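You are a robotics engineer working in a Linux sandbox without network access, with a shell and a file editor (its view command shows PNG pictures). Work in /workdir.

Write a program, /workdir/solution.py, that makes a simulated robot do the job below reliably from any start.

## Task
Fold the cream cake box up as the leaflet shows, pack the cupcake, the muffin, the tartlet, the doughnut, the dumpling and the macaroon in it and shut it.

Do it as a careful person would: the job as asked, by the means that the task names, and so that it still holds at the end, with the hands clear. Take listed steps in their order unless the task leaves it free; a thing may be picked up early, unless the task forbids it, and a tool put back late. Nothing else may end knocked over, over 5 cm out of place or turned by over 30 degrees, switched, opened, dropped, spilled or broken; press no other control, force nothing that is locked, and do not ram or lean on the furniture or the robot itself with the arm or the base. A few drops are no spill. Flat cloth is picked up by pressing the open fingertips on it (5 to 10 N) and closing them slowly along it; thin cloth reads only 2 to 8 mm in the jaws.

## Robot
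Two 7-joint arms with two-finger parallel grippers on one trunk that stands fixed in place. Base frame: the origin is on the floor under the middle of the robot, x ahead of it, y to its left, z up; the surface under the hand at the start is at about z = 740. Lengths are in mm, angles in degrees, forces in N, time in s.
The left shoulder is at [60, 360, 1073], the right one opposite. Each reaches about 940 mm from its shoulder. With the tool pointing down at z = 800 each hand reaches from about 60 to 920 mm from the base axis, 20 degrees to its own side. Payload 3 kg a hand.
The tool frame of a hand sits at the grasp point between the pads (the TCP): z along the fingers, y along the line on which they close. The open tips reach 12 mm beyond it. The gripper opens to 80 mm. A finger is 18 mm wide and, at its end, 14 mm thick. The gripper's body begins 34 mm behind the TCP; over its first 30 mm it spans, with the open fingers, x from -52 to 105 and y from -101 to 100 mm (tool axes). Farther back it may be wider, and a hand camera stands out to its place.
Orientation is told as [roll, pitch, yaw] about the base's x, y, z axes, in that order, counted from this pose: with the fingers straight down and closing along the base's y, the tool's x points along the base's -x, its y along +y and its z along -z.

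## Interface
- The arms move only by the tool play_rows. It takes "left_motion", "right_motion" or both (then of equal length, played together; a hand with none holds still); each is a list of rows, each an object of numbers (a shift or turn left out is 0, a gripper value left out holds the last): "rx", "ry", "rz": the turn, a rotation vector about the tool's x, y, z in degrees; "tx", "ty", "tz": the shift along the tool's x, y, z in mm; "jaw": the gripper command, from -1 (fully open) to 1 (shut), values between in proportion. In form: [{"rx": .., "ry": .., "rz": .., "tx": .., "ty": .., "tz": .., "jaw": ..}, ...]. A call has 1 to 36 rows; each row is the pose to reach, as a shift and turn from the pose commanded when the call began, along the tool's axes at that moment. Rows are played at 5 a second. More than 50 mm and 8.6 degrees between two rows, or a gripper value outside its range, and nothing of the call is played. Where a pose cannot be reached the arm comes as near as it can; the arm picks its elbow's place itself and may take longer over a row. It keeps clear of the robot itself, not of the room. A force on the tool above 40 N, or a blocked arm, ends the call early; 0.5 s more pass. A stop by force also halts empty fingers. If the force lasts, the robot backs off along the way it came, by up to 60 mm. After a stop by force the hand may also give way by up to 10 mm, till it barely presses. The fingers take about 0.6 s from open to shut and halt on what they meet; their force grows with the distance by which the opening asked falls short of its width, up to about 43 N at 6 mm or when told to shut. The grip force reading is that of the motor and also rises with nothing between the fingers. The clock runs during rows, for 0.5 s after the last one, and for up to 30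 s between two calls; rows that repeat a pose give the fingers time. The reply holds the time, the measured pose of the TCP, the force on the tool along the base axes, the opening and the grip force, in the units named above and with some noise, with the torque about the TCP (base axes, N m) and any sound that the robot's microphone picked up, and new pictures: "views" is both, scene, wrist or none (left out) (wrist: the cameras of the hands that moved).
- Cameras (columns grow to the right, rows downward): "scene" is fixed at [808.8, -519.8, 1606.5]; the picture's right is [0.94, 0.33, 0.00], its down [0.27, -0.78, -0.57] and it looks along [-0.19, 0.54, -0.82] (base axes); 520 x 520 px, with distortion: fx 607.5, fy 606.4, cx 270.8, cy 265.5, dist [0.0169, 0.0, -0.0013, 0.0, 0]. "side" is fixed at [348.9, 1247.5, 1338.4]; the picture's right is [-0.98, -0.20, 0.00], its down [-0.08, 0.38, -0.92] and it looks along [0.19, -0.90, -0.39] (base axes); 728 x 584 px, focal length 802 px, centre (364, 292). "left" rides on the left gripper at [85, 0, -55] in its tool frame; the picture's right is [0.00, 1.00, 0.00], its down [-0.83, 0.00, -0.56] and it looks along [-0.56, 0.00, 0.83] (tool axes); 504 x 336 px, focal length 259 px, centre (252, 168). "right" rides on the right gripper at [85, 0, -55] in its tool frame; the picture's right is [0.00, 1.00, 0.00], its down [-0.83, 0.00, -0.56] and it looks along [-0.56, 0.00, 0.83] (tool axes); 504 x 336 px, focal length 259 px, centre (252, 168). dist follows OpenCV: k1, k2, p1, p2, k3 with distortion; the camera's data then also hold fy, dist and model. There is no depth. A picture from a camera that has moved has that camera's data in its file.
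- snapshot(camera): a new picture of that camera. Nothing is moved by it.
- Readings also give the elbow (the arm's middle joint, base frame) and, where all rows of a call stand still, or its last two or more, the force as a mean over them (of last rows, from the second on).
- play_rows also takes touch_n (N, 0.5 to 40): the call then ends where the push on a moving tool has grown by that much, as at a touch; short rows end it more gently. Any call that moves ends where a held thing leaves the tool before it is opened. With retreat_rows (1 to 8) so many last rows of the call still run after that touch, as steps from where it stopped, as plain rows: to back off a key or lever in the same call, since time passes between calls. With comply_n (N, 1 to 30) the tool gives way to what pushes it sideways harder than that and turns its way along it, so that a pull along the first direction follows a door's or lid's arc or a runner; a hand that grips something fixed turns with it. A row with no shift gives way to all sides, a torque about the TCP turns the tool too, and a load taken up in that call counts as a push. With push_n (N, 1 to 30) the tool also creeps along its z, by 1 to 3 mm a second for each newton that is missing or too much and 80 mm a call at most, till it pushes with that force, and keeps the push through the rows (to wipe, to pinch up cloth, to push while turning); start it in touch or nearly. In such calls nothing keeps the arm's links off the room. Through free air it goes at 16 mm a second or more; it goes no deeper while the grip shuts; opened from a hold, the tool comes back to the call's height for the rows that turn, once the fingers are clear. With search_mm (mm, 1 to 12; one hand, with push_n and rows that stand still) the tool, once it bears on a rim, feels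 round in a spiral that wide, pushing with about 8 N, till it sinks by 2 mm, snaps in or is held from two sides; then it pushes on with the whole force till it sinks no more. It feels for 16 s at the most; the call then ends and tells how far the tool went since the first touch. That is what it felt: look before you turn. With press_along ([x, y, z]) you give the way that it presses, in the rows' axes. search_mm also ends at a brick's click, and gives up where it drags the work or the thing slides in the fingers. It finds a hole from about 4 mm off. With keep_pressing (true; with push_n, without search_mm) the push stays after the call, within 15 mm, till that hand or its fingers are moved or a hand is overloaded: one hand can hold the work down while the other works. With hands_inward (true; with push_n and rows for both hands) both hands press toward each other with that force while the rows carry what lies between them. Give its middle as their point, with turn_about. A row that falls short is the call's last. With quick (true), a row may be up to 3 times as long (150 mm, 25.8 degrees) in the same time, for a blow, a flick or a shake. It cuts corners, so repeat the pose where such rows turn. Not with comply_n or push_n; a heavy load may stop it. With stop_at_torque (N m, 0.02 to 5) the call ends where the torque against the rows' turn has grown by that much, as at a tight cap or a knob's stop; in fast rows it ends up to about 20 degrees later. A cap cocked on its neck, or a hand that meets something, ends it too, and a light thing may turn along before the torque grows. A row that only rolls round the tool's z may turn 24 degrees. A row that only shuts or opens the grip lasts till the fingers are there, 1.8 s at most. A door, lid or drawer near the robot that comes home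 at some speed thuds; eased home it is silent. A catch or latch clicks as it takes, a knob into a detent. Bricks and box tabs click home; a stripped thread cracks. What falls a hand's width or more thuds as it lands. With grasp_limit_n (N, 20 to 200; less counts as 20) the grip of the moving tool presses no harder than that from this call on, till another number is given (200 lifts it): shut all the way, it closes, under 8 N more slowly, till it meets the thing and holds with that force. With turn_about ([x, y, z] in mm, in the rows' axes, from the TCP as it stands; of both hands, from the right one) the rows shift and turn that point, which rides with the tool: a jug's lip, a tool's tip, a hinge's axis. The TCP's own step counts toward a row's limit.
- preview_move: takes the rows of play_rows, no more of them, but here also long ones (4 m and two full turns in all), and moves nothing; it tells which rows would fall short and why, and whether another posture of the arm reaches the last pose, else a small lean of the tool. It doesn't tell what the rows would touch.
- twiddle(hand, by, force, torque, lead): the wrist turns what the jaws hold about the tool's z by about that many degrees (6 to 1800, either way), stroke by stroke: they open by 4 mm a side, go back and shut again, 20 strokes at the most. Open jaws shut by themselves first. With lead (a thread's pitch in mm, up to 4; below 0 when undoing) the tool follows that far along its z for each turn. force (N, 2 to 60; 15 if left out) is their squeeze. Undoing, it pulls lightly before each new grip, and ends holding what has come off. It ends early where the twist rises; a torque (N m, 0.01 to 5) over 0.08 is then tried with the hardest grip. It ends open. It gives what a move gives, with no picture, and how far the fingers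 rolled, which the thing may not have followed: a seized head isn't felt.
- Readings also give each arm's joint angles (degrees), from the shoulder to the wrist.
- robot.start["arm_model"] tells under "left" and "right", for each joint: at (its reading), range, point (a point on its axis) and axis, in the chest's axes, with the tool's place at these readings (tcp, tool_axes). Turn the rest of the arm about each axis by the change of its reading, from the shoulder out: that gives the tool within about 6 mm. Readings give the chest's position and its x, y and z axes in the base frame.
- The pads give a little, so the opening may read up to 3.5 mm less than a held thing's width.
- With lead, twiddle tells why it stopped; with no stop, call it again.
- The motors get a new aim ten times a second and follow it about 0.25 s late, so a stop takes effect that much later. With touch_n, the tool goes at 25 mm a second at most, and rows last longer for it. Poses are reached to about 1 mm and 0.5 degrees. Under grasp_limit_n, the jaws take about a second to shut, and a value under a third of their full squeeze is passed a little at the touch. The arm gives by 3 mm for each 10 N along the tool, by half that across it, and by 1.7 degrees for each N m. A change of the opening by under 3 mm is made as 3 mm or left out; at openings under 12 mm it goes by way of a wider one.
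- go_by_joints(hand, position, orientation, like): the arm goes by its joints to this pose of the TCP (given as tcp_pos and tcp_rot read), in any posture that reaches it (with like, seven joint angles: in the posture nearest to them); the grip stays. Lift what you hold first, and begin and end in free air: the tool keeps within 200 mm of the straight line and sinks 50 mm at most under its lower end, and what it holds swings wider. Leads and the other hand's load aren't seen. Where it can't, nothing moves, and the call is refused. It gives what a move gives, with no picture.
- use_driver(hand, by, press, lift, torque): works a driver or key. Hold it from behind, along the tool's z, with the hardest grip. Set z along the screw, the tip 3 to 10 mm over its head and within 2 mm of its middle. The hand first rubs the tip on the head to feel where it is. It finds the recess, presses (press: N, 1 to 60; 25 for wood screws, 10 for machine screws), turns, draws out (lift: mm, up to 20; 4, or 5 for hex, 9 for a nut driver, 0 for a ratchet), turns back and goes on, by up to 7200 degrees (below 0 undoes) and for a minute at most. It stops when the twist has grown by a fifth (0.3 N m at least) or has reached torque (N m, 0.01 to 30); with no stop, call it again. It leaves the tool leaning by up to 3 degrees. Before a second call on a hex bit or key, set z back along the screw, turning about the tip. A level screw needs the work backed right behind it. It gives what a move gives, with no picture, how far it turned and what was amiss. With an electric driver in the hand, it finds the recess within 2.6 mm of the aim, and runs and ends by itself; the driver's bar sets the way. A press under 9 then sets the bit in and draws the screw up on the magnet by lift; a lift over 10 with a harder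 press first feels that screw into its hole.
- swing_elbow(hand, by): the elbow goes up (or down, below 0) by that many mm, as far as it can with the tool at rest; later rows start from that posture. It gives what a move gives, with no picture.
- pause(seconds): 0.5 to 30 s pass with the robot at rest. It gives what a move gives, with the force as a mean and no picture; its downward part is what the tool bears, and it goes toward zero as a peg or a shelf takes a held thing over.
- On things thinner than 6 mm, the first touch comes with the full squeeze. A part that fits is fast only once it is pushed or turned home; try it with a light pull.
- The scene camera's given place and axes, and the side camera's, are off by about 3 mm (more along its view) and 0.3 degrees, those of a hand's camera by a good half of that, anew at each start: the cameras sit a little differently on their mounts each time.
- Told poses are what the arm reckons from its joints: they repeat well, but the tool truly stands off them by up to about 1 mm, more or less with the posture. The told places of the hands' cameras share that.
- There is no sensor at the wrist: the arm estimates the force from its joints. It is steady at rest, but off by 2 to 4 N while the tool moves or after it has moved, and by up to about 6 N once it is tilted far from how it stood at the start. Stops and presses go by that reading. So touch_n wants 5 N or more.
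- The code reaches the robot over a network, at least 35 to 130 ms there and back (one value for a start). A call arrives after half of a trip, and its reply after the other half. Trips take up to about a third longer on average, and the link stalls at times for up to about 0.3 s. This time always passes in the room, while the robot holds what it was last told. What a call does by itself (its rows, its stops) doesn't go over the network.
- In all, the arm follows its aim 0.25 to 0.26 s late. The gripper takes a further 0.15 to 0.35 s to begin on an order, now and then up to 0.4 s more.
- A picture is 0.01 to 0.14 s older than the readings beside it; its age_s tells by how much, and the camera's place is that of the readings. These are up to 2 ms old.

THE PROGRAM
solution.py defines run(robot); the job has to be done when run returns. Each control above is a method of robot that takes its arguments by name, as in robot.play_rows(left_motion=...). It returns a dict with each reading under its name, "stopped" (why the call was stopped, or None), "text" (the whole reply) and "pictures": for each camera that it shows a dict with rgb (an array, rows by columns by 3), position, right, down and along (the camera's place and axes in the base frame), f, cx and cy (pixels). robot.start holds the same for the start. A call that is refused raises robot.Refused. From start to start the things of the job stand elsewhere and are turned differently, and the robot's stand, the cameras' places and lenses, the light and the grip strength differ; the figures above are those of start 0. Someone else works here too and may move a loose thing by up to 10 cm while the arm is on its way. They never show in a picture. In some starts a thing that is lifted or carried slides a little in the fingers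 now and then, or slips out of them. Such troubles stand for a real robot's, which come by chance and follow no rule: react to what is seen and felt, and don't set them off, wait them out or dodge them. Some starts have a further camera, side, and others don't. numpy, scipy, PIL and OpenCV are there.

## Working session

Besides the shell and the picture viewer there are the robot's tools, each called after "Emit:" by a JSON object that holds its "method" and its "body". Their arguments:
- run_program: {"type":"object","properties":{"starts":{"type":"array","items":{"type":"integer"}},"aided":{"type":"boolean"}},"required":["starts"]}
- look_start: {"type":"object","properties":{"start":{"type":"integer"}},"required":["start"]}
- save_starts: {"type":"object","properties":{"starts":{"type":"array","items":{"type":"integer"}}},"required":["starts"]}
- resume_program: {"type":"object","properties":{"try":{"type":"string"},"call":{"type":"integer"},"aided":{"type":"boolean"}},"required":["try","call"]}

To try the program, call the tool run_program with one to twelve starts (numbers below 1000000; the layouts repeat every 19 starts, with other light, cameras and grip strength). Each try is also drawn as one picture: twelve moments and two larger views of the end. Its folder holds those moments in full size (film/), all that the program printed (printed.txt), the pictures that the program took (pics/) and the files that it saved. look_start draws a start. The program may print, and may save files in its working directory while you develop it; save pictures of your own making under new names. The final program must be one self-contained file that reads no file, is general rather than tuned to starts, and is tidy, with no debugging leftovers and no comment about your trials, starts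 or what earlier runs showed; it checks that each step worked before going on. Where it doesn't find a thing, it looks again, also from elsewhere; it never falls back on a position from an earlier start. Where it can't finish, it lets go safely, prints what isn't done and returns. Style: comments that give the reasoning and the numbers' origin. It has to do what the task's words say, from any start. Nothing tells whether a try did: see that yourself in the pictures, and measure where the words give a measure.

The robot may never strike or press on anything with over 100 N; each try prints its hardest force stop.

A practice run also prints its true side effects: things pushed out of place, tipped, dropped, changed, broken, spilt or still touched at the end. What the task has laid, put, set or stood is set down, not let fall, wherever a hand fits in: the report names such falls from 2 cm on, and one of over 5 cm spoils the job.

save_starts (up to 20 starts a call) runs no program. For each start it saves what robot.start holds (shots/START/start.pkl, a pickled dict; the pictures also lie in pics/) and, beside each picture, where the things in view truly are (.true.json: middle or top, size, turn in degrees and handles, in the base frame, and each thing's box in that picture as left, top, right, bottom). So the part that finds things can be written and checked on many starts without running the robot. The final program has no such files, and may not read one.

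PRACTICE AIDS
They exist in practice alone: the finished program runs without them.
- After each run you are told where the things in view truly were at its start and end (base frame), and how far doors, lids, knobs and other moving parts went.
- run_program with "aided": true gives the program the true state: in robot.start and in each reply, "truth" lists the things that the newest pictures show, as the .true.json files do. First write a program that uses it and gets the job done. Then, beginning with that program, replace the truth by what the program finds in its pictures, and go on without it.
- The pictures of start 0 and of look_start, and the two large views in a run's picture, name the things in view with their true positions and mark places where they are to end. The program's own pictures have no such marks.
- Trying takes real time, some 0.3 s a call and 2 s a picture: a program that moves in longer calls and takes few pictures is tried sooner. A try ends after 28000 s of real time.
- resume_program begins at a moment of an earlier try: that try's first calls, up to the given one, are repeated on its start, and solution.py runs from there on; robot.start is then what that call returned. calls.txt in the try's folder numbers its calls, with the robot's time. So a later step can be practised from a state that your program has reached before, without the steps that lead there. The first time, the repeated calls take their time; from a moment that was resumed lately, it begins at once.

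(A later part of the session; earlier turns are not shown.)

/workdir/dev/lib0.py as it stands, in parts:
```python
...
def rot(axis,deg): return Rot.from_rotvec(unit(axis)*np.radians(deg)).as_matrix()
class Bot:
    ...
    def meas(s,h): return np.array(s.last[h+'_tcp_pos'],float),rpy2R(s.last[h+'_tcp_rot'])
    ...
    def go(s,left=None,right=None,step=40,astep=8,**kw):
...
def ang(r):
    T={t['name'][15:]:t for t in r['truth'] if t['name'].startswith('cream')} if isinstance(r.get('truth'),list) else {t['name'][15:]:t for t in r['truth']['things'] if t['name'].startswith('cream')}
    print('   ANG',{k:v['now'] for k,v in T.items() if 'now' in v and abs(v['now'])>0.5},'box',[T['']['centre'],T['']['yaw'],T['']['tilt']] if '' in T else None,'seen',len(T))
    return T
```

Emit:
{"method": "resume_program", "body": {"try": "runs/007_start4", "call": 1, "aided": true}}

```text
start 4: the program ran to its end; ended at 62 s after 18 calls; force stops 0; side effects: none; picture: runs/013_start4/film.png
truly, at the start (base frame, mm): cream cake box middle [584.0, 150.0, 741.0], turned 0.0 degrees; cupcake middle [466.0, -120.0, 754.0], turned 124.0 degrees; cream cake box inside top [584.0, 152.0, 743.0], turned 0.0 degrees; muffin middle [565.0, -83.0, 755.0], turned 15.0 degrees; tartlet middle [477.0, -211.0, 752.0], turned -88.0 degrees; doughnut middle [648.0, -83.0, 754.0], turned 21.0 degrees; dumpling middle [593.0, -291.0, 755.0], turned -113.0 degrees; macaroon middle [612.0, -189.0, 755.0], turned -29.0 degrees; cream cake box left side middle [463.0, 151.0, 741.0], turned to 0.0 degrees (shut 90.0, open 0.0); cream cake box back wall middle [584.0, 249.0, 741.0], turned to -0.0 degrees (shut 90.0, open 0.0); cream cake box left back ear middle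 [464.0, 249.0, 741.0], turned to 0.0 degrees (shut 90.0, open 0.0); cream cake box front wall middle [583.0, 52.0, 741.0], turned to -0.0 degrees (shut 90.0, open 0.0); cream cake box left front ear middle [463.0, 51.0, 741.0], turned to -0.0 degrees (shut 90.0, open 0.0); cream cake box wall top middle [583.0, 27.0, 741.0], turned to -0.0 degrees (shut 90.0, open 0.0); cream cake box right side middle [704.0, 150.0, 741.0], turned to 0.0 degrees (shut 90.0, open 0.0); cream cake box inner wall middle [583.0, 3.0, 741.0], turned to 0.0 degrees (shut 90.0, open 0.0)
truly, at the end (base frame, mm): cream cake box middle [590.0, 152.0, 742.0], turned 1.0 degrees; cupcake middle [466.0, -120.0, 754.0], turned 124.0 degrees; cream cake box inside top [590.0, 154.0, 743.0], turned 1.0 degrees; muffin middle [565.0, -83.0, 755.0], turned 15.0 degrees; tartlet middle [477.0, -211.0, 752.0], turned -88.0 degrees; doughnut middle [648.0, -83.0, 754.0], turned 21.0 degrees; dumpling middle [593.0, -291.0, 755.0], turned -113.0 degrees; macaroon middle [612.0, -189.0, 755.0], turned -29.0 degrees; cream cake box right side middle [711.0, 154.0, 743.0], turned to 3.6 degrees (shut 90.0, open 0.0); cream cake box left side middle [470.0, 151.0, 742.0], turned to 0.0 degrees (shut 90.0, open 0.0); cream cake box left front ear middle [471.0, 50.0, 742.0], turned to 0.0 degrees (shut 90.0, open 0.0); cream cake box right back ear middle [709.0, 252.0, 743.0], turned to -0.0 degrees (shut 90.0, open 0.0); cream cake box right front ear middle [712.0, 54.0, 743.0], turned to -0.0 degrees (shut 90.0, open 0.0); cream cake box left back ear middle [468.0, 248.0, 742.0], turned to 0.0 degrees (shut 90.0, open 0.0); cream cake box back wall middle [589.0, 251.0, 742.0], turned to -0.0 degrees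 (shut 90.0, open 0.0); cream cake box front wall middle [592.0, 54.0, 742.0], turned to 0.0 degrees (shut 90.0, open 0.0)
truly, parts that move: cream cake box left side turns from 90 (shut) to 0 (open) degrees: 0 at the start, 0 to 1.1 on the way, 0 at the end; cream cake box back wall turns from 90 (shut) to 0 (open) degrees: -0 at the start, -0 to 0.3 on the way, -0 at the end; cream cake box left back ear turns from 90 (shut) to 0 (open) degrees: 0 at the start, 0 to 0 on the way, 0 at the end; cream cake box front wall turns from 90 (shut) to 0 (open) degrees: -0 at the start, -0 to -0 on the way, 0 at the end; cream cake box left front ear turns from 90 (shut) to 0 (open) degrees: -0 at the start, -0 to -0 on the way, 0 at the end; cream cake box wall top turns from 90 (shut) to 0 (open) degrees: -0 at the start, -0 to -0 on the way, -0 at the end; cream cake box right side turns from 90 (shut) to 0 (open) degrees: 0 at the start, 0 to 19.6 on the way, 3.6 at the end; cream cake box inner wall turns from 90 (shut) to 0 (open) degrees: 0 at the start, 0 to 0 on the way, 0 at the end
l 9.9 [113.   21.   14.2] e [0.5 1.  2.3] 0.2 F [-4.1, 0.4, 5.3] w 69.6
r 9.9 [-155.8  -25.3   12.5] e [-0.1 -0.3  0. ] 0.0 F [-0.1, -2.4, 1.3] w 70.0
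l 12.7 [106.6  22.8  14.7] e [4.1 2.8 1.8] 0.5 F [10.1, 1.6, -0.8] w 71.9
r 12.7 [-149.9  -24.8   12.6] e [-5.1  0.2  0.1] 0.5 F [-11.7, -1.9, 4.3] w 70.0
   ANG {} box [[584.0, 152.0, 742.0], 0.0, 0] seen 10
[0.05, -0.4, -0.03]
l 13.9 [105.3  22.4  17.9] e [3.6 2.4 1.8] 0.7 F [10.4, 2.2, -1.1] w 71.9
   ANG {'right side': 4.3} box [[584.0, 152.0, 743.0], 0.0, 1] seen 10
[-0.01, -0.06, -0.06] [-12.1, -1.9, 4.2]
l 14.9 [104.7  22.1  20.8] e [4.2 2.1 2.5] 0.8 F [10.3, 1.9, 0.1] w 71.9
   ANG {'right side': 8.6, 'left side': 0.9} box [[584.0, 152.0, 743.0], 0.0, 1] seen 10
[0.07, -0.19, -0.02] [-12.7, -2.4, 4.6]
l 16.3 [103.8  22.4  23.2] e [4.7 2.4 2.7] 0.5 F [11.8, 1.2, 0.3] w 71.6
   ANG {'right side': 13.2, 'left side': 1.0} box [[584.0, 152.0, 743.0], 0.0, 1] seen 10
[0.08, 0.03, 0.0] [-12.1, -1.9, 3.8]
l 17.6 [101.6  22.5  26.4] e [4.9 2.5 3.1] 0.4 F [11.5, 0.7, -0.1] w 71.6
   ANG {'right side': 19.6, 'left side': 1.1} box [[584.0, 152.0, 744.0], 0.0, 1] seen 10
[-0.07, -0.01, 0.01] [-13.0, -2.9, 5.2]
l 19.0 [93.3 20.9 26.4] e [-0.   0.9  0.2] 0.3 F [-1.6, -0.7, -0.5] w 70.0
   ANG {'right side': 3.6} box [[590.0, 152.0, 742.0], 1.0, 0] seen 10
[-0.03, -0.02, -0.09] [-0.3, -0.7, -0.6]
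l 20.2 [86.9 20.5 30.2] e [0.5 0.5 0.1] 0.4 F [-1.7, -0.1, -1.6] w 70.0
   ANG {'right side': 3.6} box [[590.0, 152.0, 742.0], 1.0, 0] seen 10
[-0.22, -0.21, 0.07] [0.3, -1.4, 0.1]
l 23.6 [113.2  21.3  32.8] e [ 0.2  1.3 -0.1] 0.5 F [-2.5, -0.2, -1.1] w 70.0
   ANG {'right side': 3.6} box [[590.0, 152.0, 742.0], 1.0, 0] seen 10
   ANG {'right side': 3.6} box [[590.0, 152.0, 742.0], 1.0, 0] seen 10
l 35.8 [109.9  20.3  19.7] e [-0.6  0.3 -0.3] 0.3 F [-0.4, -0.7, -0.5] w 78.9
   ANG {'right side': 3.6} box [[590.0, 152.0, 742.0], 1.0, 0] seen 10
l 39.7 [90.9 20.6 19.5] e [-0.1  0.6 -0.5] 0.2 F [-1.1, -2.2, -0.2] w 20.1
   ANG {'right side': 3.6} box [[590.0, 152.0, 742.0], 1.0, 0] seen 10
l 41.5 [115.   20.4  19.9] e [ 0.   0.4 -0.1] 0.3 F [-2.0, 0.1, 0.2] w 50.2
   ANG {'right side': 3.6} box [[590.0, 152.0, 742.0], 1.0, 0] seen 10
   ANG {'right side': 3.6} box [[590.0, 152.0, 742.0], 1.0, 0] seen 10
```

```bash
cd /workdir
cat >> dev/lib0.py <<'E'
def J(w): return float(np.clip(1-w/40,-1,1))
UP=np.array([0,0,1.])
def cs(a): return np.cos(np.radians(a)),np.sin(np.radians(a))
class Box:
    def __init__(s,r,z=740.6): s.z=z; s.upd(r)
    def upd(s,r):
        T=ang(r); s.T=T; s.c=np.r_[T['']['centre'][:2],s.z]; s.Q=rot([0,0,1],T['']['yaw']); return T
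    def P(s,u,v,z): return s.c+s.Q@[u,v,z]
    def loc(s,p): return s.Q.T@(p-s.c)
    def pose(s,cr,r,z,t,a=0,b=0,w=None):
        """cr=(u,v,ou,ov,side). tool point (a outward,b along z) at radial r, height z; roll t"""
        o=s.Q@[cr[2],cr[3],0]; c,n=cs(t); e=o*c+UP*n; zt=o*n-UP*c
        y=e*cr[4]; R=np.column_stack([np.cross(y,zt),y,zt])
        p=s.P(cr[0],cr[1],z)+o*r-e*a-zt*b
        return (p,R) if w is None else (p,R,J(w))
E
cat > dev/e3.py <<'E'
def run(robot):
    b=Bot(robot); X=Box(robot.snapshot(camera='scene')); b.loc=X.loc
    def L(way,**k): return b.go(left=way,**k)
    def look(): return X.upd(robot.snapshot(camera='left'))
    def tilt(cr):
        o=X.Q@[cr[2],cr[3],0]; return np.degrees(np.arcsin(b.meas('left')[1][:,2]@o))
    def one_hand(cr,Lp,W,dz,sq,name):
        b.verbose=False
        L([X.pose(cr,Lp+5+14,60,-5,W/2+14,12,W)])
        L([X.pose(cr,Lp+5+14,5,-5,W/2+14,12,W)],step=20)
        L([X.pose(cr,Lp+5+14,-0.5,-5,W/2+14,12),X.pose(cr,Lp-2+14,-0.5,-5,W/2+14,12)],step=1.5)
        b.verbose=True
        rA=Lp-2.5-W; ts=-np.degrees(np.arcsin(3/(W+14)))
        L([X.pose(cr,rA,3+dz,ts+1.2,-W/2,12)],step=1.5); print('tilt',tilt(cr),ts)
        r=L([X.pose(cr,rA,3+dz,ts+1.2,-W/2,12,W-sq)]*2,views='wrist'); ang(r); print('grip',r['left_grip_force'])
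        if r['stopped']: return
        r=L([X.pose(cr,rA-14,3+dz,t,-W/2-14,12) for t in (1,5,10,16,22,28,32)],views='wrist'); T=ang(r); print('grip',r['left_grip_force'],tilt(cr))
        if r['stopped']: return
        L([X.pose(cr,rA-14,5,32,-W/2-14,12)],step=3)
        r=L([X.pose(cr,rA-14,5,32,-W/2-14,12,W+15)]*2,views='wrist'); T=X.upd(r)
        return T[name]['now']>8
    def pinch(cr,name):
        b.verbose=False
        L([X.pose(cr,15,70,0,0,12,70)])
        L([X.pose(cr,15,5,0,0,12,70)],step=15)
        b.verbose=True
    for cr,name in (((-99,0,-1,0,-1),'left side'),((99,0,1,0,1),'right side')):
        for W,dz,sq in ((48,-9,4.5),(48,-10,3.5),(48,-8,4)):
            if one_hand(cr,42,W,dz,sq,name): break
            p,R=b.cmd['left']; X.upd(L([(p+[0,0,30],R)],views='wrist'))
        p,R=b.cmd['left']; X.upd(L([(p+[0,0,40],R)],views='wrist'))
E
cat dev/lib0.py dev/e3.py > solution.py
```

```text
(no output)
```

Emit:
{"method": "resume_program", "body": {"try": "runs/007_start4", "call": 1, "aided": true}}

```text
start 4: the program ran to its end; ended at 93 s after 57 calls; force stops 0; side effects: none; picture: runs/014_start4/film.png
truly, at the start (base frame, mm): cream cake box middle [584.0, 150.0, 741.0], turned 0.0 degrees; cupcake middle [466.0, -120.0, 754.0], turned 124.0 degrees; cream cake box inside top [584.0, 152.0, 743.0], turned 0.0 degrees; muffin middle [565.0, -83.0, 755.0], turned 15.0 degrees; tartlet middle [477.0, -211.0, 752.0], turned -88.0 degrees; doughnut middle [648.0, -83.0, 754.0], turned 21.0 degrees; dumpling middle [593.0, -291.0, 755.0], turned -113.0 degrees; macaroon middle [612.0, -189.0, 755.0], turned -29.0 degrees; cream cake box left side middle [463.0, 151.0, 741.0], turned to 0.0 degrees (shut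 90.0, open 0.0); cream cake box back wall middle [584.0, 249.0, 741.0], turned to -0.0 degrees (shut 90.0, open 0.0); cream cake box left back ear middle [464.0, 249.0, 741.0], turned to 0.0 degrees (shut 90.0, open 0.0); cream cake box front wall middle [583.0, 52.0, 741.0], turned to -0.0 degrees (shut 90.0, open 0.0); cream cake box left front ear middle [463.0, 51.0, 741.0], turned to -0.0 degrees (shut 90.0, open 0.0); cream cake box wall top middle [583.0, 27.0, 741.0], turned to -0.0 degrees (shut 90.0, open 0.0); cream cake box right side middle [704.0, 150.0, 741.0], turned to 0.0 degrees (shut 90.0, open 0.0); cream cake box inner wall middle [583.0, 3.0, 741.0], turned to 0.0 degrees (shut 90.0, open 0.0)
truly, at the end (base frame, mm): cream cake box middle [580.0, 156.0, 742.0], turned 0.0 degrees; cupcake middle [466.0, -120.0, 754.0], turned 124.0 degrees; cream cake box inside top [580.0, 157.0, 743.0], turned 0.0 degrees; muffin middle [565.0, -83.0, 755.0], turned 15.0 degrees; tartlet middle [477.0, -211.0, 752.0], turned -88.0 degrees; doughnut middle [648.0, -83.0, 754.0], turned 21.0 degrees; dumpling middle [593.0, -291.0, 755.0], turned -113.0 degrees; macaroon middle [612.0, -189.0, 755.0], turned -29.0 degrees; cream cake box right side middle [701.0, 155.0, 742.0], turned to 1.1 degrees (shut 90.0, open 0.0); cream cake box right back ear middle [701.0, 252.0, 742.0], turned to 0.0 degrees (shut 90.0, open 0.0); cream cake box right front ear middle [700.0, 54.0, 742.0], turned to 0.0 degrees (shut 90.0, open 0.0); cream cake box back wall middle [581.0, 254.0, 742.0], turned to -0.0 degrees (shut 90.0, open 0.0); cream cake box front wall middle [579.0, 57.0, 742.0], turned to 0.0 degrees (shut 90.0, open 0.0); cream cake box wall top middle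 [579.0, 32.0, 742.0], turned to 0.0 degrees (shut 90.0, open 0.0); cream cake box inner wall middle [579.0, 8.0, 742.0], turned to -0.0 degrees (shut 90.0, open 0.0); cream cake box right lid wing middle [692.0, 349.0, 742.0], turned to 0.0 degrees (shut 90.0, open 0.0)
truly, parts that move: cream cake box left side turns from 90 (shut) to 0 (open) degrees: 0 at the start, 0 to 1.6 on the way, 1.6 at the end; cream cake box back wall turns from 90 (shut) to 0 (open) degrees: -0 at the start, -0 to -0 on the way, -0 at the end; cream cake box left back ear turns from 90 (shut) to 0 (open) degrees: 0 at the start, 0 to 0 on the way, 0 at the end; cream cake box front wall turns from 90 (shut) to 0 (open) degrees: -0 at the start, -0 to -0 on the way, 0 at the end; cream cake box left front ear turns from 90 (shut) to 0 (open) degrees: -0 at the start, -0 to -0 on the way, 0 at the end; cream cake box wall top turns from 90 (shut) to 0 (open) degrees: -0 at the start, -0 to -0 on the way, 0 at the end; cream cake box right side turns from 90 (shut) to 0 (open) degrees: 0 at the start, 0 to 1.1 on the way, 1.1 at the end; cream cake box inner wall turns from 90 (shut) to 0 (open) degrees: 0 at the start, 0 to 0 on the way, -0 at the end
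0.4  13.8] e [1.9 0.4 8.5] 0.8 F [-2.0, 0.6, 17.7] w 48.8
tilt -2.2994448592139287 -2.7734594020846552
l 58.3 [116.5   0.3  13.8] e [1.7 0.3 8.5] 0.7 F [-1.4, 0.6, 17.4] w 47.9
   ANG {} box [[600.0, 152.0, 741.0], 0.0, 0] seen 10
grip 11.5
l 60.3 [103.    0.   30.3] e [0.6 0.  6. ] 0.7 F [-1.7, -0.3, 11.2] w 42.6
   ANG {} box [[601.0, 152.0, 741.0], 1.0, 0] seen 10
grip 0.1 31.702628276726404
l 61.7 [101.8   1.3  34.5] e [-0.6  1.3 -0.8] 0.3 F [-3.1, -0.5, -2.3] w 43.9
l 63.1 [103.1   1.   37. ] e [0.7 1.  1.7] 0.4 F [-0.3, -0.6, 1.6] w 62.4
   ANG {} box [[596.0, 152.0, 741.0], 0.0, 0] seen 10
l 63.9 [108.8   2.6  64.6] e [ 0.4  0.8 -0.7] 0.3 F [-1.4, -1.9, -1.9] w 62.7
   ANG {} box [[595.0, 153.0, 742.0], 0.0, 0] seen 10
l 71.2 [117.    0.3  13.6] e [2.2 0.3 9.3] 0.7 F [0.6, 0.2, 18.9] w 47.9
tilt -2.1999865902563416 -2.7734594020846552
l 72.7 [116.7   0.3  13.6] e [1.9 0.3 9.3] 0.6 F [-0.3, 0.5, 19.6] w 47.2
   ANG {} box [[593.0, 153.0, 741.0], 0.0, 0] seen 10
grip 7.1
l 74.8 [103.1   0.3  30.2] e [0.7 0.3 6.9] 0.5 F [0.0, 0.3, 13.4] w 42.9
   ANG {'right side': 0.9} box [[593.0, 153.0, 741.0], 0.0, 0] seen 10
grip 0.0 31.80160741611968
l 76.2 [102.5   0.5  34.3] e [ 0.1  0.5 -1. ] 0.3 F [-2.7, -1.0, -2.5] w 44.9
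l 77.6 [103.5   0.3  36.8] e [1.1 0.3 1.5] 0.4 F [-1.1, -1.6, 1.1] w 62.0
   ANG {'right side': 0.9} box [[588.0, 154.0, 741.0], 0.0, 0] seen 10
l 78.3 [109.6   0.3  64.3] e [ 0.2  1.3 -1. ] 0.3 F [-2.8, -1.4, -1.0] w 62.7
   ANG {'right side': 0.9} box [[587.0, 154.0, 742.0], 0.0, 0] seen 10
l 85.3 [116.6   0.8  14.1] e [1.8 0.8 7.8] 0.4 F [-2.8, 0.7, 16.1] w 47.9
tilt -1.798928127600114 -2.7734594020846552
l 86.9 [116.4   0.8  14. ] e [1.6 0.8 7.7] 0.6 F [-4.4, 1.0, 16.8] w 47.2
   ANG {'right side': 0.9} box [[584.0, 154.0, 741.0], 0.0, 0] seen 10
grip 8.7
l 88.9 [103.    0.6  30.7] e [0.6 0.6 5.4] 0.7 F [-2.5, -0.8, 10.3] w 42.9
   ANG {'right side': 1.1} box [[585.0, 154.0, 741.0], 0.0, 0] seen 10
grip 0.2 31.80265459262975
l 90.2 [102.1   0.6  34.1] e [-0.3  0.6 -1.2] 0.2 F [-1.9, -1.2, -2.8] w 43.9
l 91.6 [103.5   0.6  36.9] e [1.1 0.6 1.6] 0.3 F [-1.4, -1.2, 1.1] w 62.4
   ANG {'right side': 1.1} box [[581.0, 155.0, 741.0], 0.0, 0] seen 10
l 92.3 [107.8  -0.5  64.5] e [-0.6  0.5 -0.8] 0.1 F [-2.2, -1.4, -2.5] w 63.0
   ANG {'right side': 1.1} box [[580.0, 156.0, 742.0], 0.0, 0] seen 10
l 93.1 [109.7  -1.  103.9] e [ 0.3  1.  -1.4] 0.2 F [-3.2, -1.8, -2.1] w 63.0
   ANG {'right side': 1.1} box [[580.0, 156.0, 742.0], 0.0, 0] seen 10
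```

```bash
cd /workdir && ls && cat dev/lib0.py && cat dev/e3.py
```

```text
dev
pics
runs
shots
solution.py
start0
Top view (dev/top.py): leaflet can be 45 mm from right side; pastries 10 mm from front tabs or beside right side (start 2); table edge 0-120 mm from left side.
When a row falls short (self-collision margin ~42 mm in my sphere model) commanded pose becomes the reached one.
Exp: closed finger x-face pushing edge 8N + lift => slips (only 3 deg). Blank creeps under one-point hold.
Right arm reach (vertical tool) ~800 from its shoulder (60,-360): often can't reach far/back part of box -> prefer ONE-hand methods.
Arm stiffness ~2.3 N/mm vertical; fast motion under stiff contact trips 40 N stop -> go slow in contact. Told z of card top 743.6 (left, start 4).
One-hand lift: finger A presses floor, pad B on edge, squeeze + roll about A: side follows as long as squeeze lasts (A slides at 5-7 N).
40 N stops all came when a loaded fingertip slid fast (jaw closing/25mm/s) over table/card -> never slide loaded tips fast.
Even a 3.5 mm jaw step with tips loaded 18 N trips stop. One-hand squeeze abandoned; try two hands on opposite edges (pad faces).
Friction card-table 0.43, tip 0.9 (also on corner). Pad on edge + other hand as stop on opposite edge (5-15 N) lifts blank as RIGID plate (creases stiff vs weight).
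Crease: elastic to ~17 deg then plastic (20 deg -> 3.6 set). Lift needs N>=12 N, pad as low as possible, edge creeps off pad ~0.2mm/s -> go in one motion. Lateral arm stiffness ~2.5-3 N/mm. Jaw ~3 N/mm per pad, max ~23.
import numpy as np, cv2, pickle
np.set_printoptions(suppress=True,linewidth=200)
from scipy.spatial.transform import Rotation as Rot, Slerp
R0=np.diag([-1.,1.,-1.])
def rpy2R(r): return Rot.from_euler('xyz',r,degrees=True).as_matrix()@R0
def R2rpy(R): return Rot.from_matrix(R@R0).as_euler('xyz',degrees=True)
def unit(v):
    v=np.array(v,float); return v/np.linalg.norm(v)
def rot(axis,deg): return Rot.from_rotvec(unit(axis)*np.radians(deg)).as_matrix()
class Bot:
    def __init__(s,robot):
        s.verbose=True; s.loc=lambda p:p; s.r=robot; s.last=robot.start; s.cmd={}
        for h in('left','right'): s.cmd[h]=s.meas(h)
    def meas(s,h): return np.array(s.last[h+'_tcp_pos'],float),rpy2R(s.last[h+'_tcp_rot'])
    def path(s,h,way,step=40,astep=8):
        p,R=s.cmd[h]; out=[]
        for w in way:
            q,S=np.array(w[0],float),w[1]; jaw=w[2] if len(w)>2 else None
            rv=Rot.from_matrix(R.T@S).as_rotvec()
            n=max(1,int(np.ceil(max(np.linalg.norm(q-p)/step,np.degrees(np.linalg.norm(rv))/astep))))
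            for i in range(1,n+1):
                out.append((p+(q-p)*i/n,R@Rot.from_rotvec(rv*i/n).as_matrix(),jaw))
            p,R=q,S
        return out
    def rows(s,h,poses):
        p,R=s.cmd[h]; rows=[]
        for q,S,jaw in poses:
            t=R.T@(q-p); r=np.degrees(Rot.from_matrix(R.T@S).as_rotvec())
            d=dict(tx=t[0],ty=t[1],tz=t[2],rx=r[0],ry=r[1],rz=r[2])
            if jaw is not None: d['jaw']=jaw
            rows.append({k:float(v) for k,v in d.items()})
        return rows
    def go(s,left=None,right=None,step=40,astep=8,**kw):
        P={h:s.path(h,w,step,astep) for h,w in(('left',left),('right',right)) if w}
        n=max(len(v) for v in P.values())
        for h in P: P[h]+= [P[h][-1]]*(n-len(P[h]))
        views=kw.pop('views',None)
        for i in range(0,n,36):
            a={h+'_motion':s.rows(h,P[h][i:i+36]) for h in P}
            if views and i+36>=n: a['views']=views
            s.last=s.r.play_rows(**a,**kw)
            for h in P:
                s.cmd[h]=P[h][i:i+36][-1][:2]
            ex=[l for l in s.last['text'].split('\n') if not l.startswith(('time_s','left_','right_','chest','stops so','left joints','right joints'))]
            if ex: print('  TXT',ex)
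            for h in P:
                if np.linalg.norm(s.meas(h)[0]-s.cmd[h][0])>9 and np.linalg.norm(s.last[h+'_wrist_force'])<6: print('  SHORT',h,np.round(s.meas(h)[0]-s.cmd[h][0],1)); s.cmd[h]=s.meas(h)
            if s.last['stopped']:
                print('STOP',s.last['stopped'][:110])
                for h in P: s.cmd[h]=s.meas(h)
                break
        for h in P:
            p,R=s.meas(h)
            if s.verbose: print(h[0],s.last['time_s'],np.round(s.loc(p),1),'e',np.round(p-s.cmd[h][0],1),round(np.degrees(Rot.from_matrix(R.T@s.cmd[h][1]).magnitude()),1),'F',s.last[h+'_wrist_force'],'w',s.last[h+'_grip_width'])
        return s.last
CAMP=np.array([85.,0,-55]); CAMZ=unit([-0.561,0,0.828])
def look_pose(cam,target,down):
    """tool pose so that the hand camera sits at cam, looks at target, picture's down ~ down"""
    z=unit(np.array(target,float)-cam); d=np.array(down,float); d=unit(d-z*(d@z)); r=np.cross(d,z)
    C=np.array([[0,1,0],[-CAMZ[2],0,CAMZ[0]],CAMZ]).T
    R=np.column_stack([r,d,z])@C.T
    return np.array(cam)-R@CAMP,R
def frame(z,x):
    z=unit(z); x=np.array(x,float); x=unit(x-z*(x@z)); return np.column_stack([x,np.cross(z,x),z])
def ang(r):
    T={t['name'][15:]:t for t in r['truth'] if t['name'].startswith('cream')} if isinstance(r.get('truth'),list) else {t['name'][15:]:t for t in r['truth']['things'] if t['name'].startswith('cream')}
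    print('   ANG',{k:v['now'] for k,v in T.items() if 'now' in v and abs(v['now'])>0.5},'box',[T['']['centre'],T['']['yaw'],T['']['tilt']] if '' in T else None,'seen',len(T))
    return T
def J(w): return float(np.clip(1-w/40,-1,1))
UP=np.array([0,0,1.])
def cs(a): return np.cos(np.radians(a)),np.sin(np.radians(a))
class Box:
    def __init__(s,r,z=740.6): s.z=z; s.upd(r)
    def upd(s,r):
        T=ang(r); s.T=T; s.c=np.r_[T['']['centre'][:2],s.z]; s.Q=rot([0,0,1],T['']['yaw']); return T
    def P(s,u,v,z): return s.c+s.Q@[u,v,z]
    def loc(s,p): return s.Q.T@(p-s.c)
    def pose(s,cr,r,z,t,a=0,b=0,w=None):
        """cr=(u,v,ou,ov,side). tool point (a outward,b along z) at radial r, height z; roll t"""
        o=s.Q@[cr[2],cr[3],0]; c,n=cs(t); e=o*c+UP*n; zt=o*n-UP*c
        y=e*cr[4]; R=np.column_stack([np.cross(y,zt),y,zt])
        p=s.P(cr[0],cr[1],z)+o*r-e*a-zt*b
        return (p,R) if w is None else (p,R,J(w))
def run(robot):
    b=Bot(robot); X=Box(robot.snapshot(camera='scene')); b.loc=X.loc
    def L(way,**k): return b.go(left=way,**k)
    def look(): return X.upd(robot.snapshot(camera='left'))
    def tilt(cr):
        o=X.Q@[cr[2],cr[3],0]; return np.degrees(np.arcsin(b.meas('left')[1][:,2]@o))
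    def one_hand(cr,Lp,W,dz,sq,name):
        b.verbose=False
        L([X.pose(cr,Lp+5+14,60,-5,W/2+14,12,W)])
        L([X.pose(cr,Lp+5+14,5,-5,W/2+14,12,W)],step=20)
        L([X.pose(cr,Lp+5+14,-0.5,-5,W/2+14,12),X.pose(cr,Lp-2+14,-0.5,-5,W/2+14,12)],step=1.5)
        b.verbose=True
        rA=Lp-2.5-W; ts=-np.degrees(np.arcsin(3/(W+14)))
        L([X.pose(cr,rA,3+dz,ts+1.2,-W/2,12)],step=1.5); print('tilt',tilt(cr),ts)
        r=L([X.pose(cr,rA,3+dz,ts+1.2,-W/2,12,W-sq)]*2,views='wrist'); ang(r); print('grip',r['left_grip_force'])
        if r['stopped']: return
        r=L([X.pose(cr,rA-14,3+dz,t,-W/2-14,12) for t in (1,5,10,16,22,28,32)],views='wrist'); T=ang(r); print('grip',r['left_grip_force'],tilt(cr))
        if r['stopped']: return
        L([X.pose(cr,rA-14,5,32,-W/2-14,12)],step=3)
        r=L([X.pose(cr,rA-14,5,32,-W/2-14,12,W+15)]*2,views='wrist'); T=X.upd(r)
        return T[name]['now']>8
    def pinch(cr,name):
        b.verbose=False
        L([X.pose(cr,15,70,0,0,12,70)])
        L([X.pose(cr,15,5,0,0,12,70)],step=15)
        b.verbose=True
    for cr,name in (((-99,0,-1,0,-1),'left side'),((99,0,1,0,1),'right side')):
        for W,dz,sq in ((48,-9,4.5),(48,-10,3.5),(48,-8,4)):
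            if one_hand(cr,42,W,dz,sq,name): break
            p,R=b.cmd['left']; X.upd(L([(p+[0,0,30],R)],views='wrist'))
        p,R=b.cmd['left']; X.upd(L([(p+[0,0,40],R)],views='wrist'))
```

```bash
cd /workdir && cat dev/kin.py && cat dev/ortho.py dev/tile.py dev/crop.py && ls runs && ls start0/pics
```

```text
import numpy as np,pickle
from scipy.spatial.transform import Rotation as Rot
class Arm:
    def __init__(s,start,h):
        m=start['arm_model'][h]; s.at=np.radians(m['at']); s.rng=np.radians(m['range'])
        C=np.array(start['chest axes']).T; c=np.array(start['chest position'])
        s.pt=np.array(m['point'])@C.T+c; s.ax=np.array(m['axis'])@C.T; s.ax/=np.linalg.norm(s.ax,axis=1)[:,None]
        s.tcp=C@m['tcp']+c; s.R=C@np.array(m['tool_axes']).T
    def fk(s,q):
        R=np.eye(3); t=np.zeros(3); P=[];A=[]
        Rs=Rot.from_rotvec(s.ax*(q-s.at)[:,None]).as_matrix()
        for i in range(7):
            P.append(R@s.pt[i]+t); A.append(R@s.ax[i])
            t=t+R@(s.pt[i]-Rs[i]@s.pt[i]); R=R@Rs[i]
        return R@s.tcp+t,R@s.R,np.array(P),np.array(A)
    def ik(s,p,R,q=None,it=60):
        q=(s.at if q is None else q).copy()
        for _ in range(it):
            t,S,P,A=s.fk(q); e=np.r_[(p-t)/300,Rot.from_matrix(R@S.T).as_rotvec()]
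            n=np.linalg.norm(e)
            if n<2e-4: break
            J=np.vstack([np.cross(A,t-P).T/300,A.T])
            e=e*min(1,0.25/n)
            lo=s.rng[:,0]+0.03; hi=s.rng[:,1]-0.03
            w=np.ones(7)
            for k in range(2):
                Jw=J*w; d=w*(Jw.T@np.linalg.solve(Jw@Jw.T+1e-3*np.eye(6),e))
                bad=((q+d<lo)|(q+d>hi))
                if not bad.any(): break
                w[bad]=0.01
            q=np.clip(q+d,lo,hi)
        return q,n
    def spheres(s,q,w=0):
        t,R,P,A=s.fk(q); H=hand_spheres(w); out=[np.c_[H[:,:3]@R.T+t,H[:,3]]]
        W=P[5]; E=P[3]; a=t-207*R[:,2]
        L=[np.r_[W+A[5]*k,55] for k in(-35,0,35)]+[np.r_[(W+a)/2,52]]+[np.r_[W+(E-W)*k,62] for k in np.linspace(0.15,1,8)]
        return np.vstack(out+[np.array(L)])
def hand_spheres(w=0):
    L=[]
    for sg in(-1,1):
        L+=[(0,sg*(w/2+7),3,12),(0,sg*(w/2+13),-12,12),(0,sg*(w/2+18),-27,13)]
    for y in np.linspace(-82,82,9):
        r=21+9*(1-(y/82)**2)
        for z in(-34-r+3,-72,-108+r): L.append((0,y,z,r))
    L+=[(-36,0,-60,24),(90,0,-62,22),(65,0,-75,10),(45,0,-86,10),(-25,60,-128,26),(0,-70,-112,14),(0,-90,-105,12)]
    L+=[(0,0,z,46) for z in np.linspace(-130,-240,5)]
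    return np.array(L,float)
def gap(A,B):
    d=np.linalg.norm(A[:,None,:3]-B[None,:,:3],axis=2)-A[:,3][:,None]-B[:,3][None]
    i,j=np.unravel_index(d.argmin(),d.shape); return d[i,j],i,j
import json,cv2,numpy as np,sys
def cam(f):
    c=json.load(open(f+'.json')); c={k:np.array(v) if isinstance(v,list) else v for k,v in c.items()}
    c['rgb']=cv2.imread(f+'.png')[:,:,::-1]; return c
def proj(c,P):
    d=P-c['position']; z=d@c['along']; x=d@c['right']/z; y=d@c['down']/z
    if 'dist' in c:
        k1,k2,p1,p2,k3=c['dist']; r2=x*x+y*y; g=1+k1*r2+k2*r2**2+k3*r2**3
        x,y=x*g+2*p1*x*y+p2*(r2+2*x*x),y*g+p1*(r2+2*y*y)+2*p2*x*y
    return np.stack([c['cx']+c['f']*x,c['cy']+c.get('fy',c['f'])*y],-1)
if __name__=='__main__':
    S=4
    v,u=np.meshgrid(np.arange(-185*S,315*S)/S,np.arange(-155*S,155*S)/S)
    a=np.radians(-8.0)
    P=np.stack([465+u*np.cos(a)-v*np.sin(a),131+u*np.sin(a)+v*np.cos(a),u*0+743],-1)
    best=np.full(u.shape,1e9); out=np.zeros(u.shape+(3,),np.uint8)
    for n in (16,17,18,19):
        c=cam(f'runs/002_start5/pics/{n:03d}_left'); q=proj(c,P).astype(np.float32)-0.5
        im=cv2.remap(c['rgb'],q[...,0],q[...,1],cv2.INTER_CUBIC)
        d=np.abs(q[...,0]-252)
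        bad=(q[...,1]<0)|(q[...,1]>335)|(d>251)|((q[...,1]>228)&(d>90))
        d=np.where(bad,1e8,d); m=d<best; out[m]=im[m]; best[m]=d[m]
    out=out[:,:,::-1].copy()
    for x in range(-180,315,20):
        cv2.line(out,((x+185)*S,0),((x+185)*S,2000),(255,0,0),1); cv2.putText(out,str(x),((x+185)*S+2,12),0,0.45,(255,255,255),1)
    for x in range(-140,155,20):
        cv2.line(out,(0,(x+155)*S),(2000,(x+155)*S),(255,0,0),1); cv2.putText(out,str(x),(2,(x+155)*S-2),0,0.45,(255,255,255),1)
    cv2.imwrite('dev/a.png',out)
import sys,cv2,numpy as np
# tile.py out cols scale [r] files...
out,cols,sc=sys.argv[1],int(sys.argv[2]),float(sys.argv[3]); fs=sys.argv[4:]
r=False
if fs[0]=='r': r=True; fs=fs[1:]
ims=[]
for f in fs:
    im=cv2.imread(f)
    if r: im=im[::-1,::-1].copy()
    im=cv2.resize(im,None,fx=sc,fy=sc,interpolation=cv2.INTER_CUBIC if sc>1 else cv2.INTER_AREA)
    cv2.putText(im,'/'.join(f.split('/')[-3::2])[:-4],(3,14),0,0.5,(0,0,255),1)
    ims.append(im)
H=max(i.shape[0] for i in ims); W=max(i.shape[1] for i in ims)
ims=[cv2.copyMakeBorder(i,0,H-i.shape[0],0,W-i.shape[1],0) for i in ims]
while len(ims)%cols: ims.append(ims[0]*0)
cv2.imwrite(out,np.vstack([np.hstack(ims[i:i+cols]) for i in range(0,len(ims),cols)]))
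import sys,cv2,numpy as np
# crop.py out cols scale x0 y0 x1 y1 files (rotated 180 if name has left/right)
out,cols,sc=sys.argv[1],int(sys.argv[2]),float(sys.argv[3]); x0,y0,x1,y1=map(int,sys.argv[4:8]); ims=[]
for f in sys.argv[8:]:
    im=cv2.imread(f)
    if 'left' in f or 'right' in f: im=im[::-1,::-1]
    im=cv2.resize(im[y0:y1,x0:x1],None,fx=sc,fy=sc,interpolation=cv2.INTER_CUBIC)
    cv2.putText(im,f.split('/')[-1][:-4],(3,14),0,0.5,(0,0,255),1); ims.append(im)
while len(ims)%cols: ims.append(ims[0]*0)
cv2.imwrite(out,np.vstack([np.hstack(ims[i:i+cols]) for i in range(0,len(ims),cols)]))
002_start5
003_start4
004_start4
005_start4
006_start4
007_start4
008_start4
009_start4
010_start4
011_start4
012_start4
013_start4
014_start4
000_left.json
000_left.png
000_right.json
000_right.png
000_scene.json
000_scene.png
000_side.json
000_side.png
```

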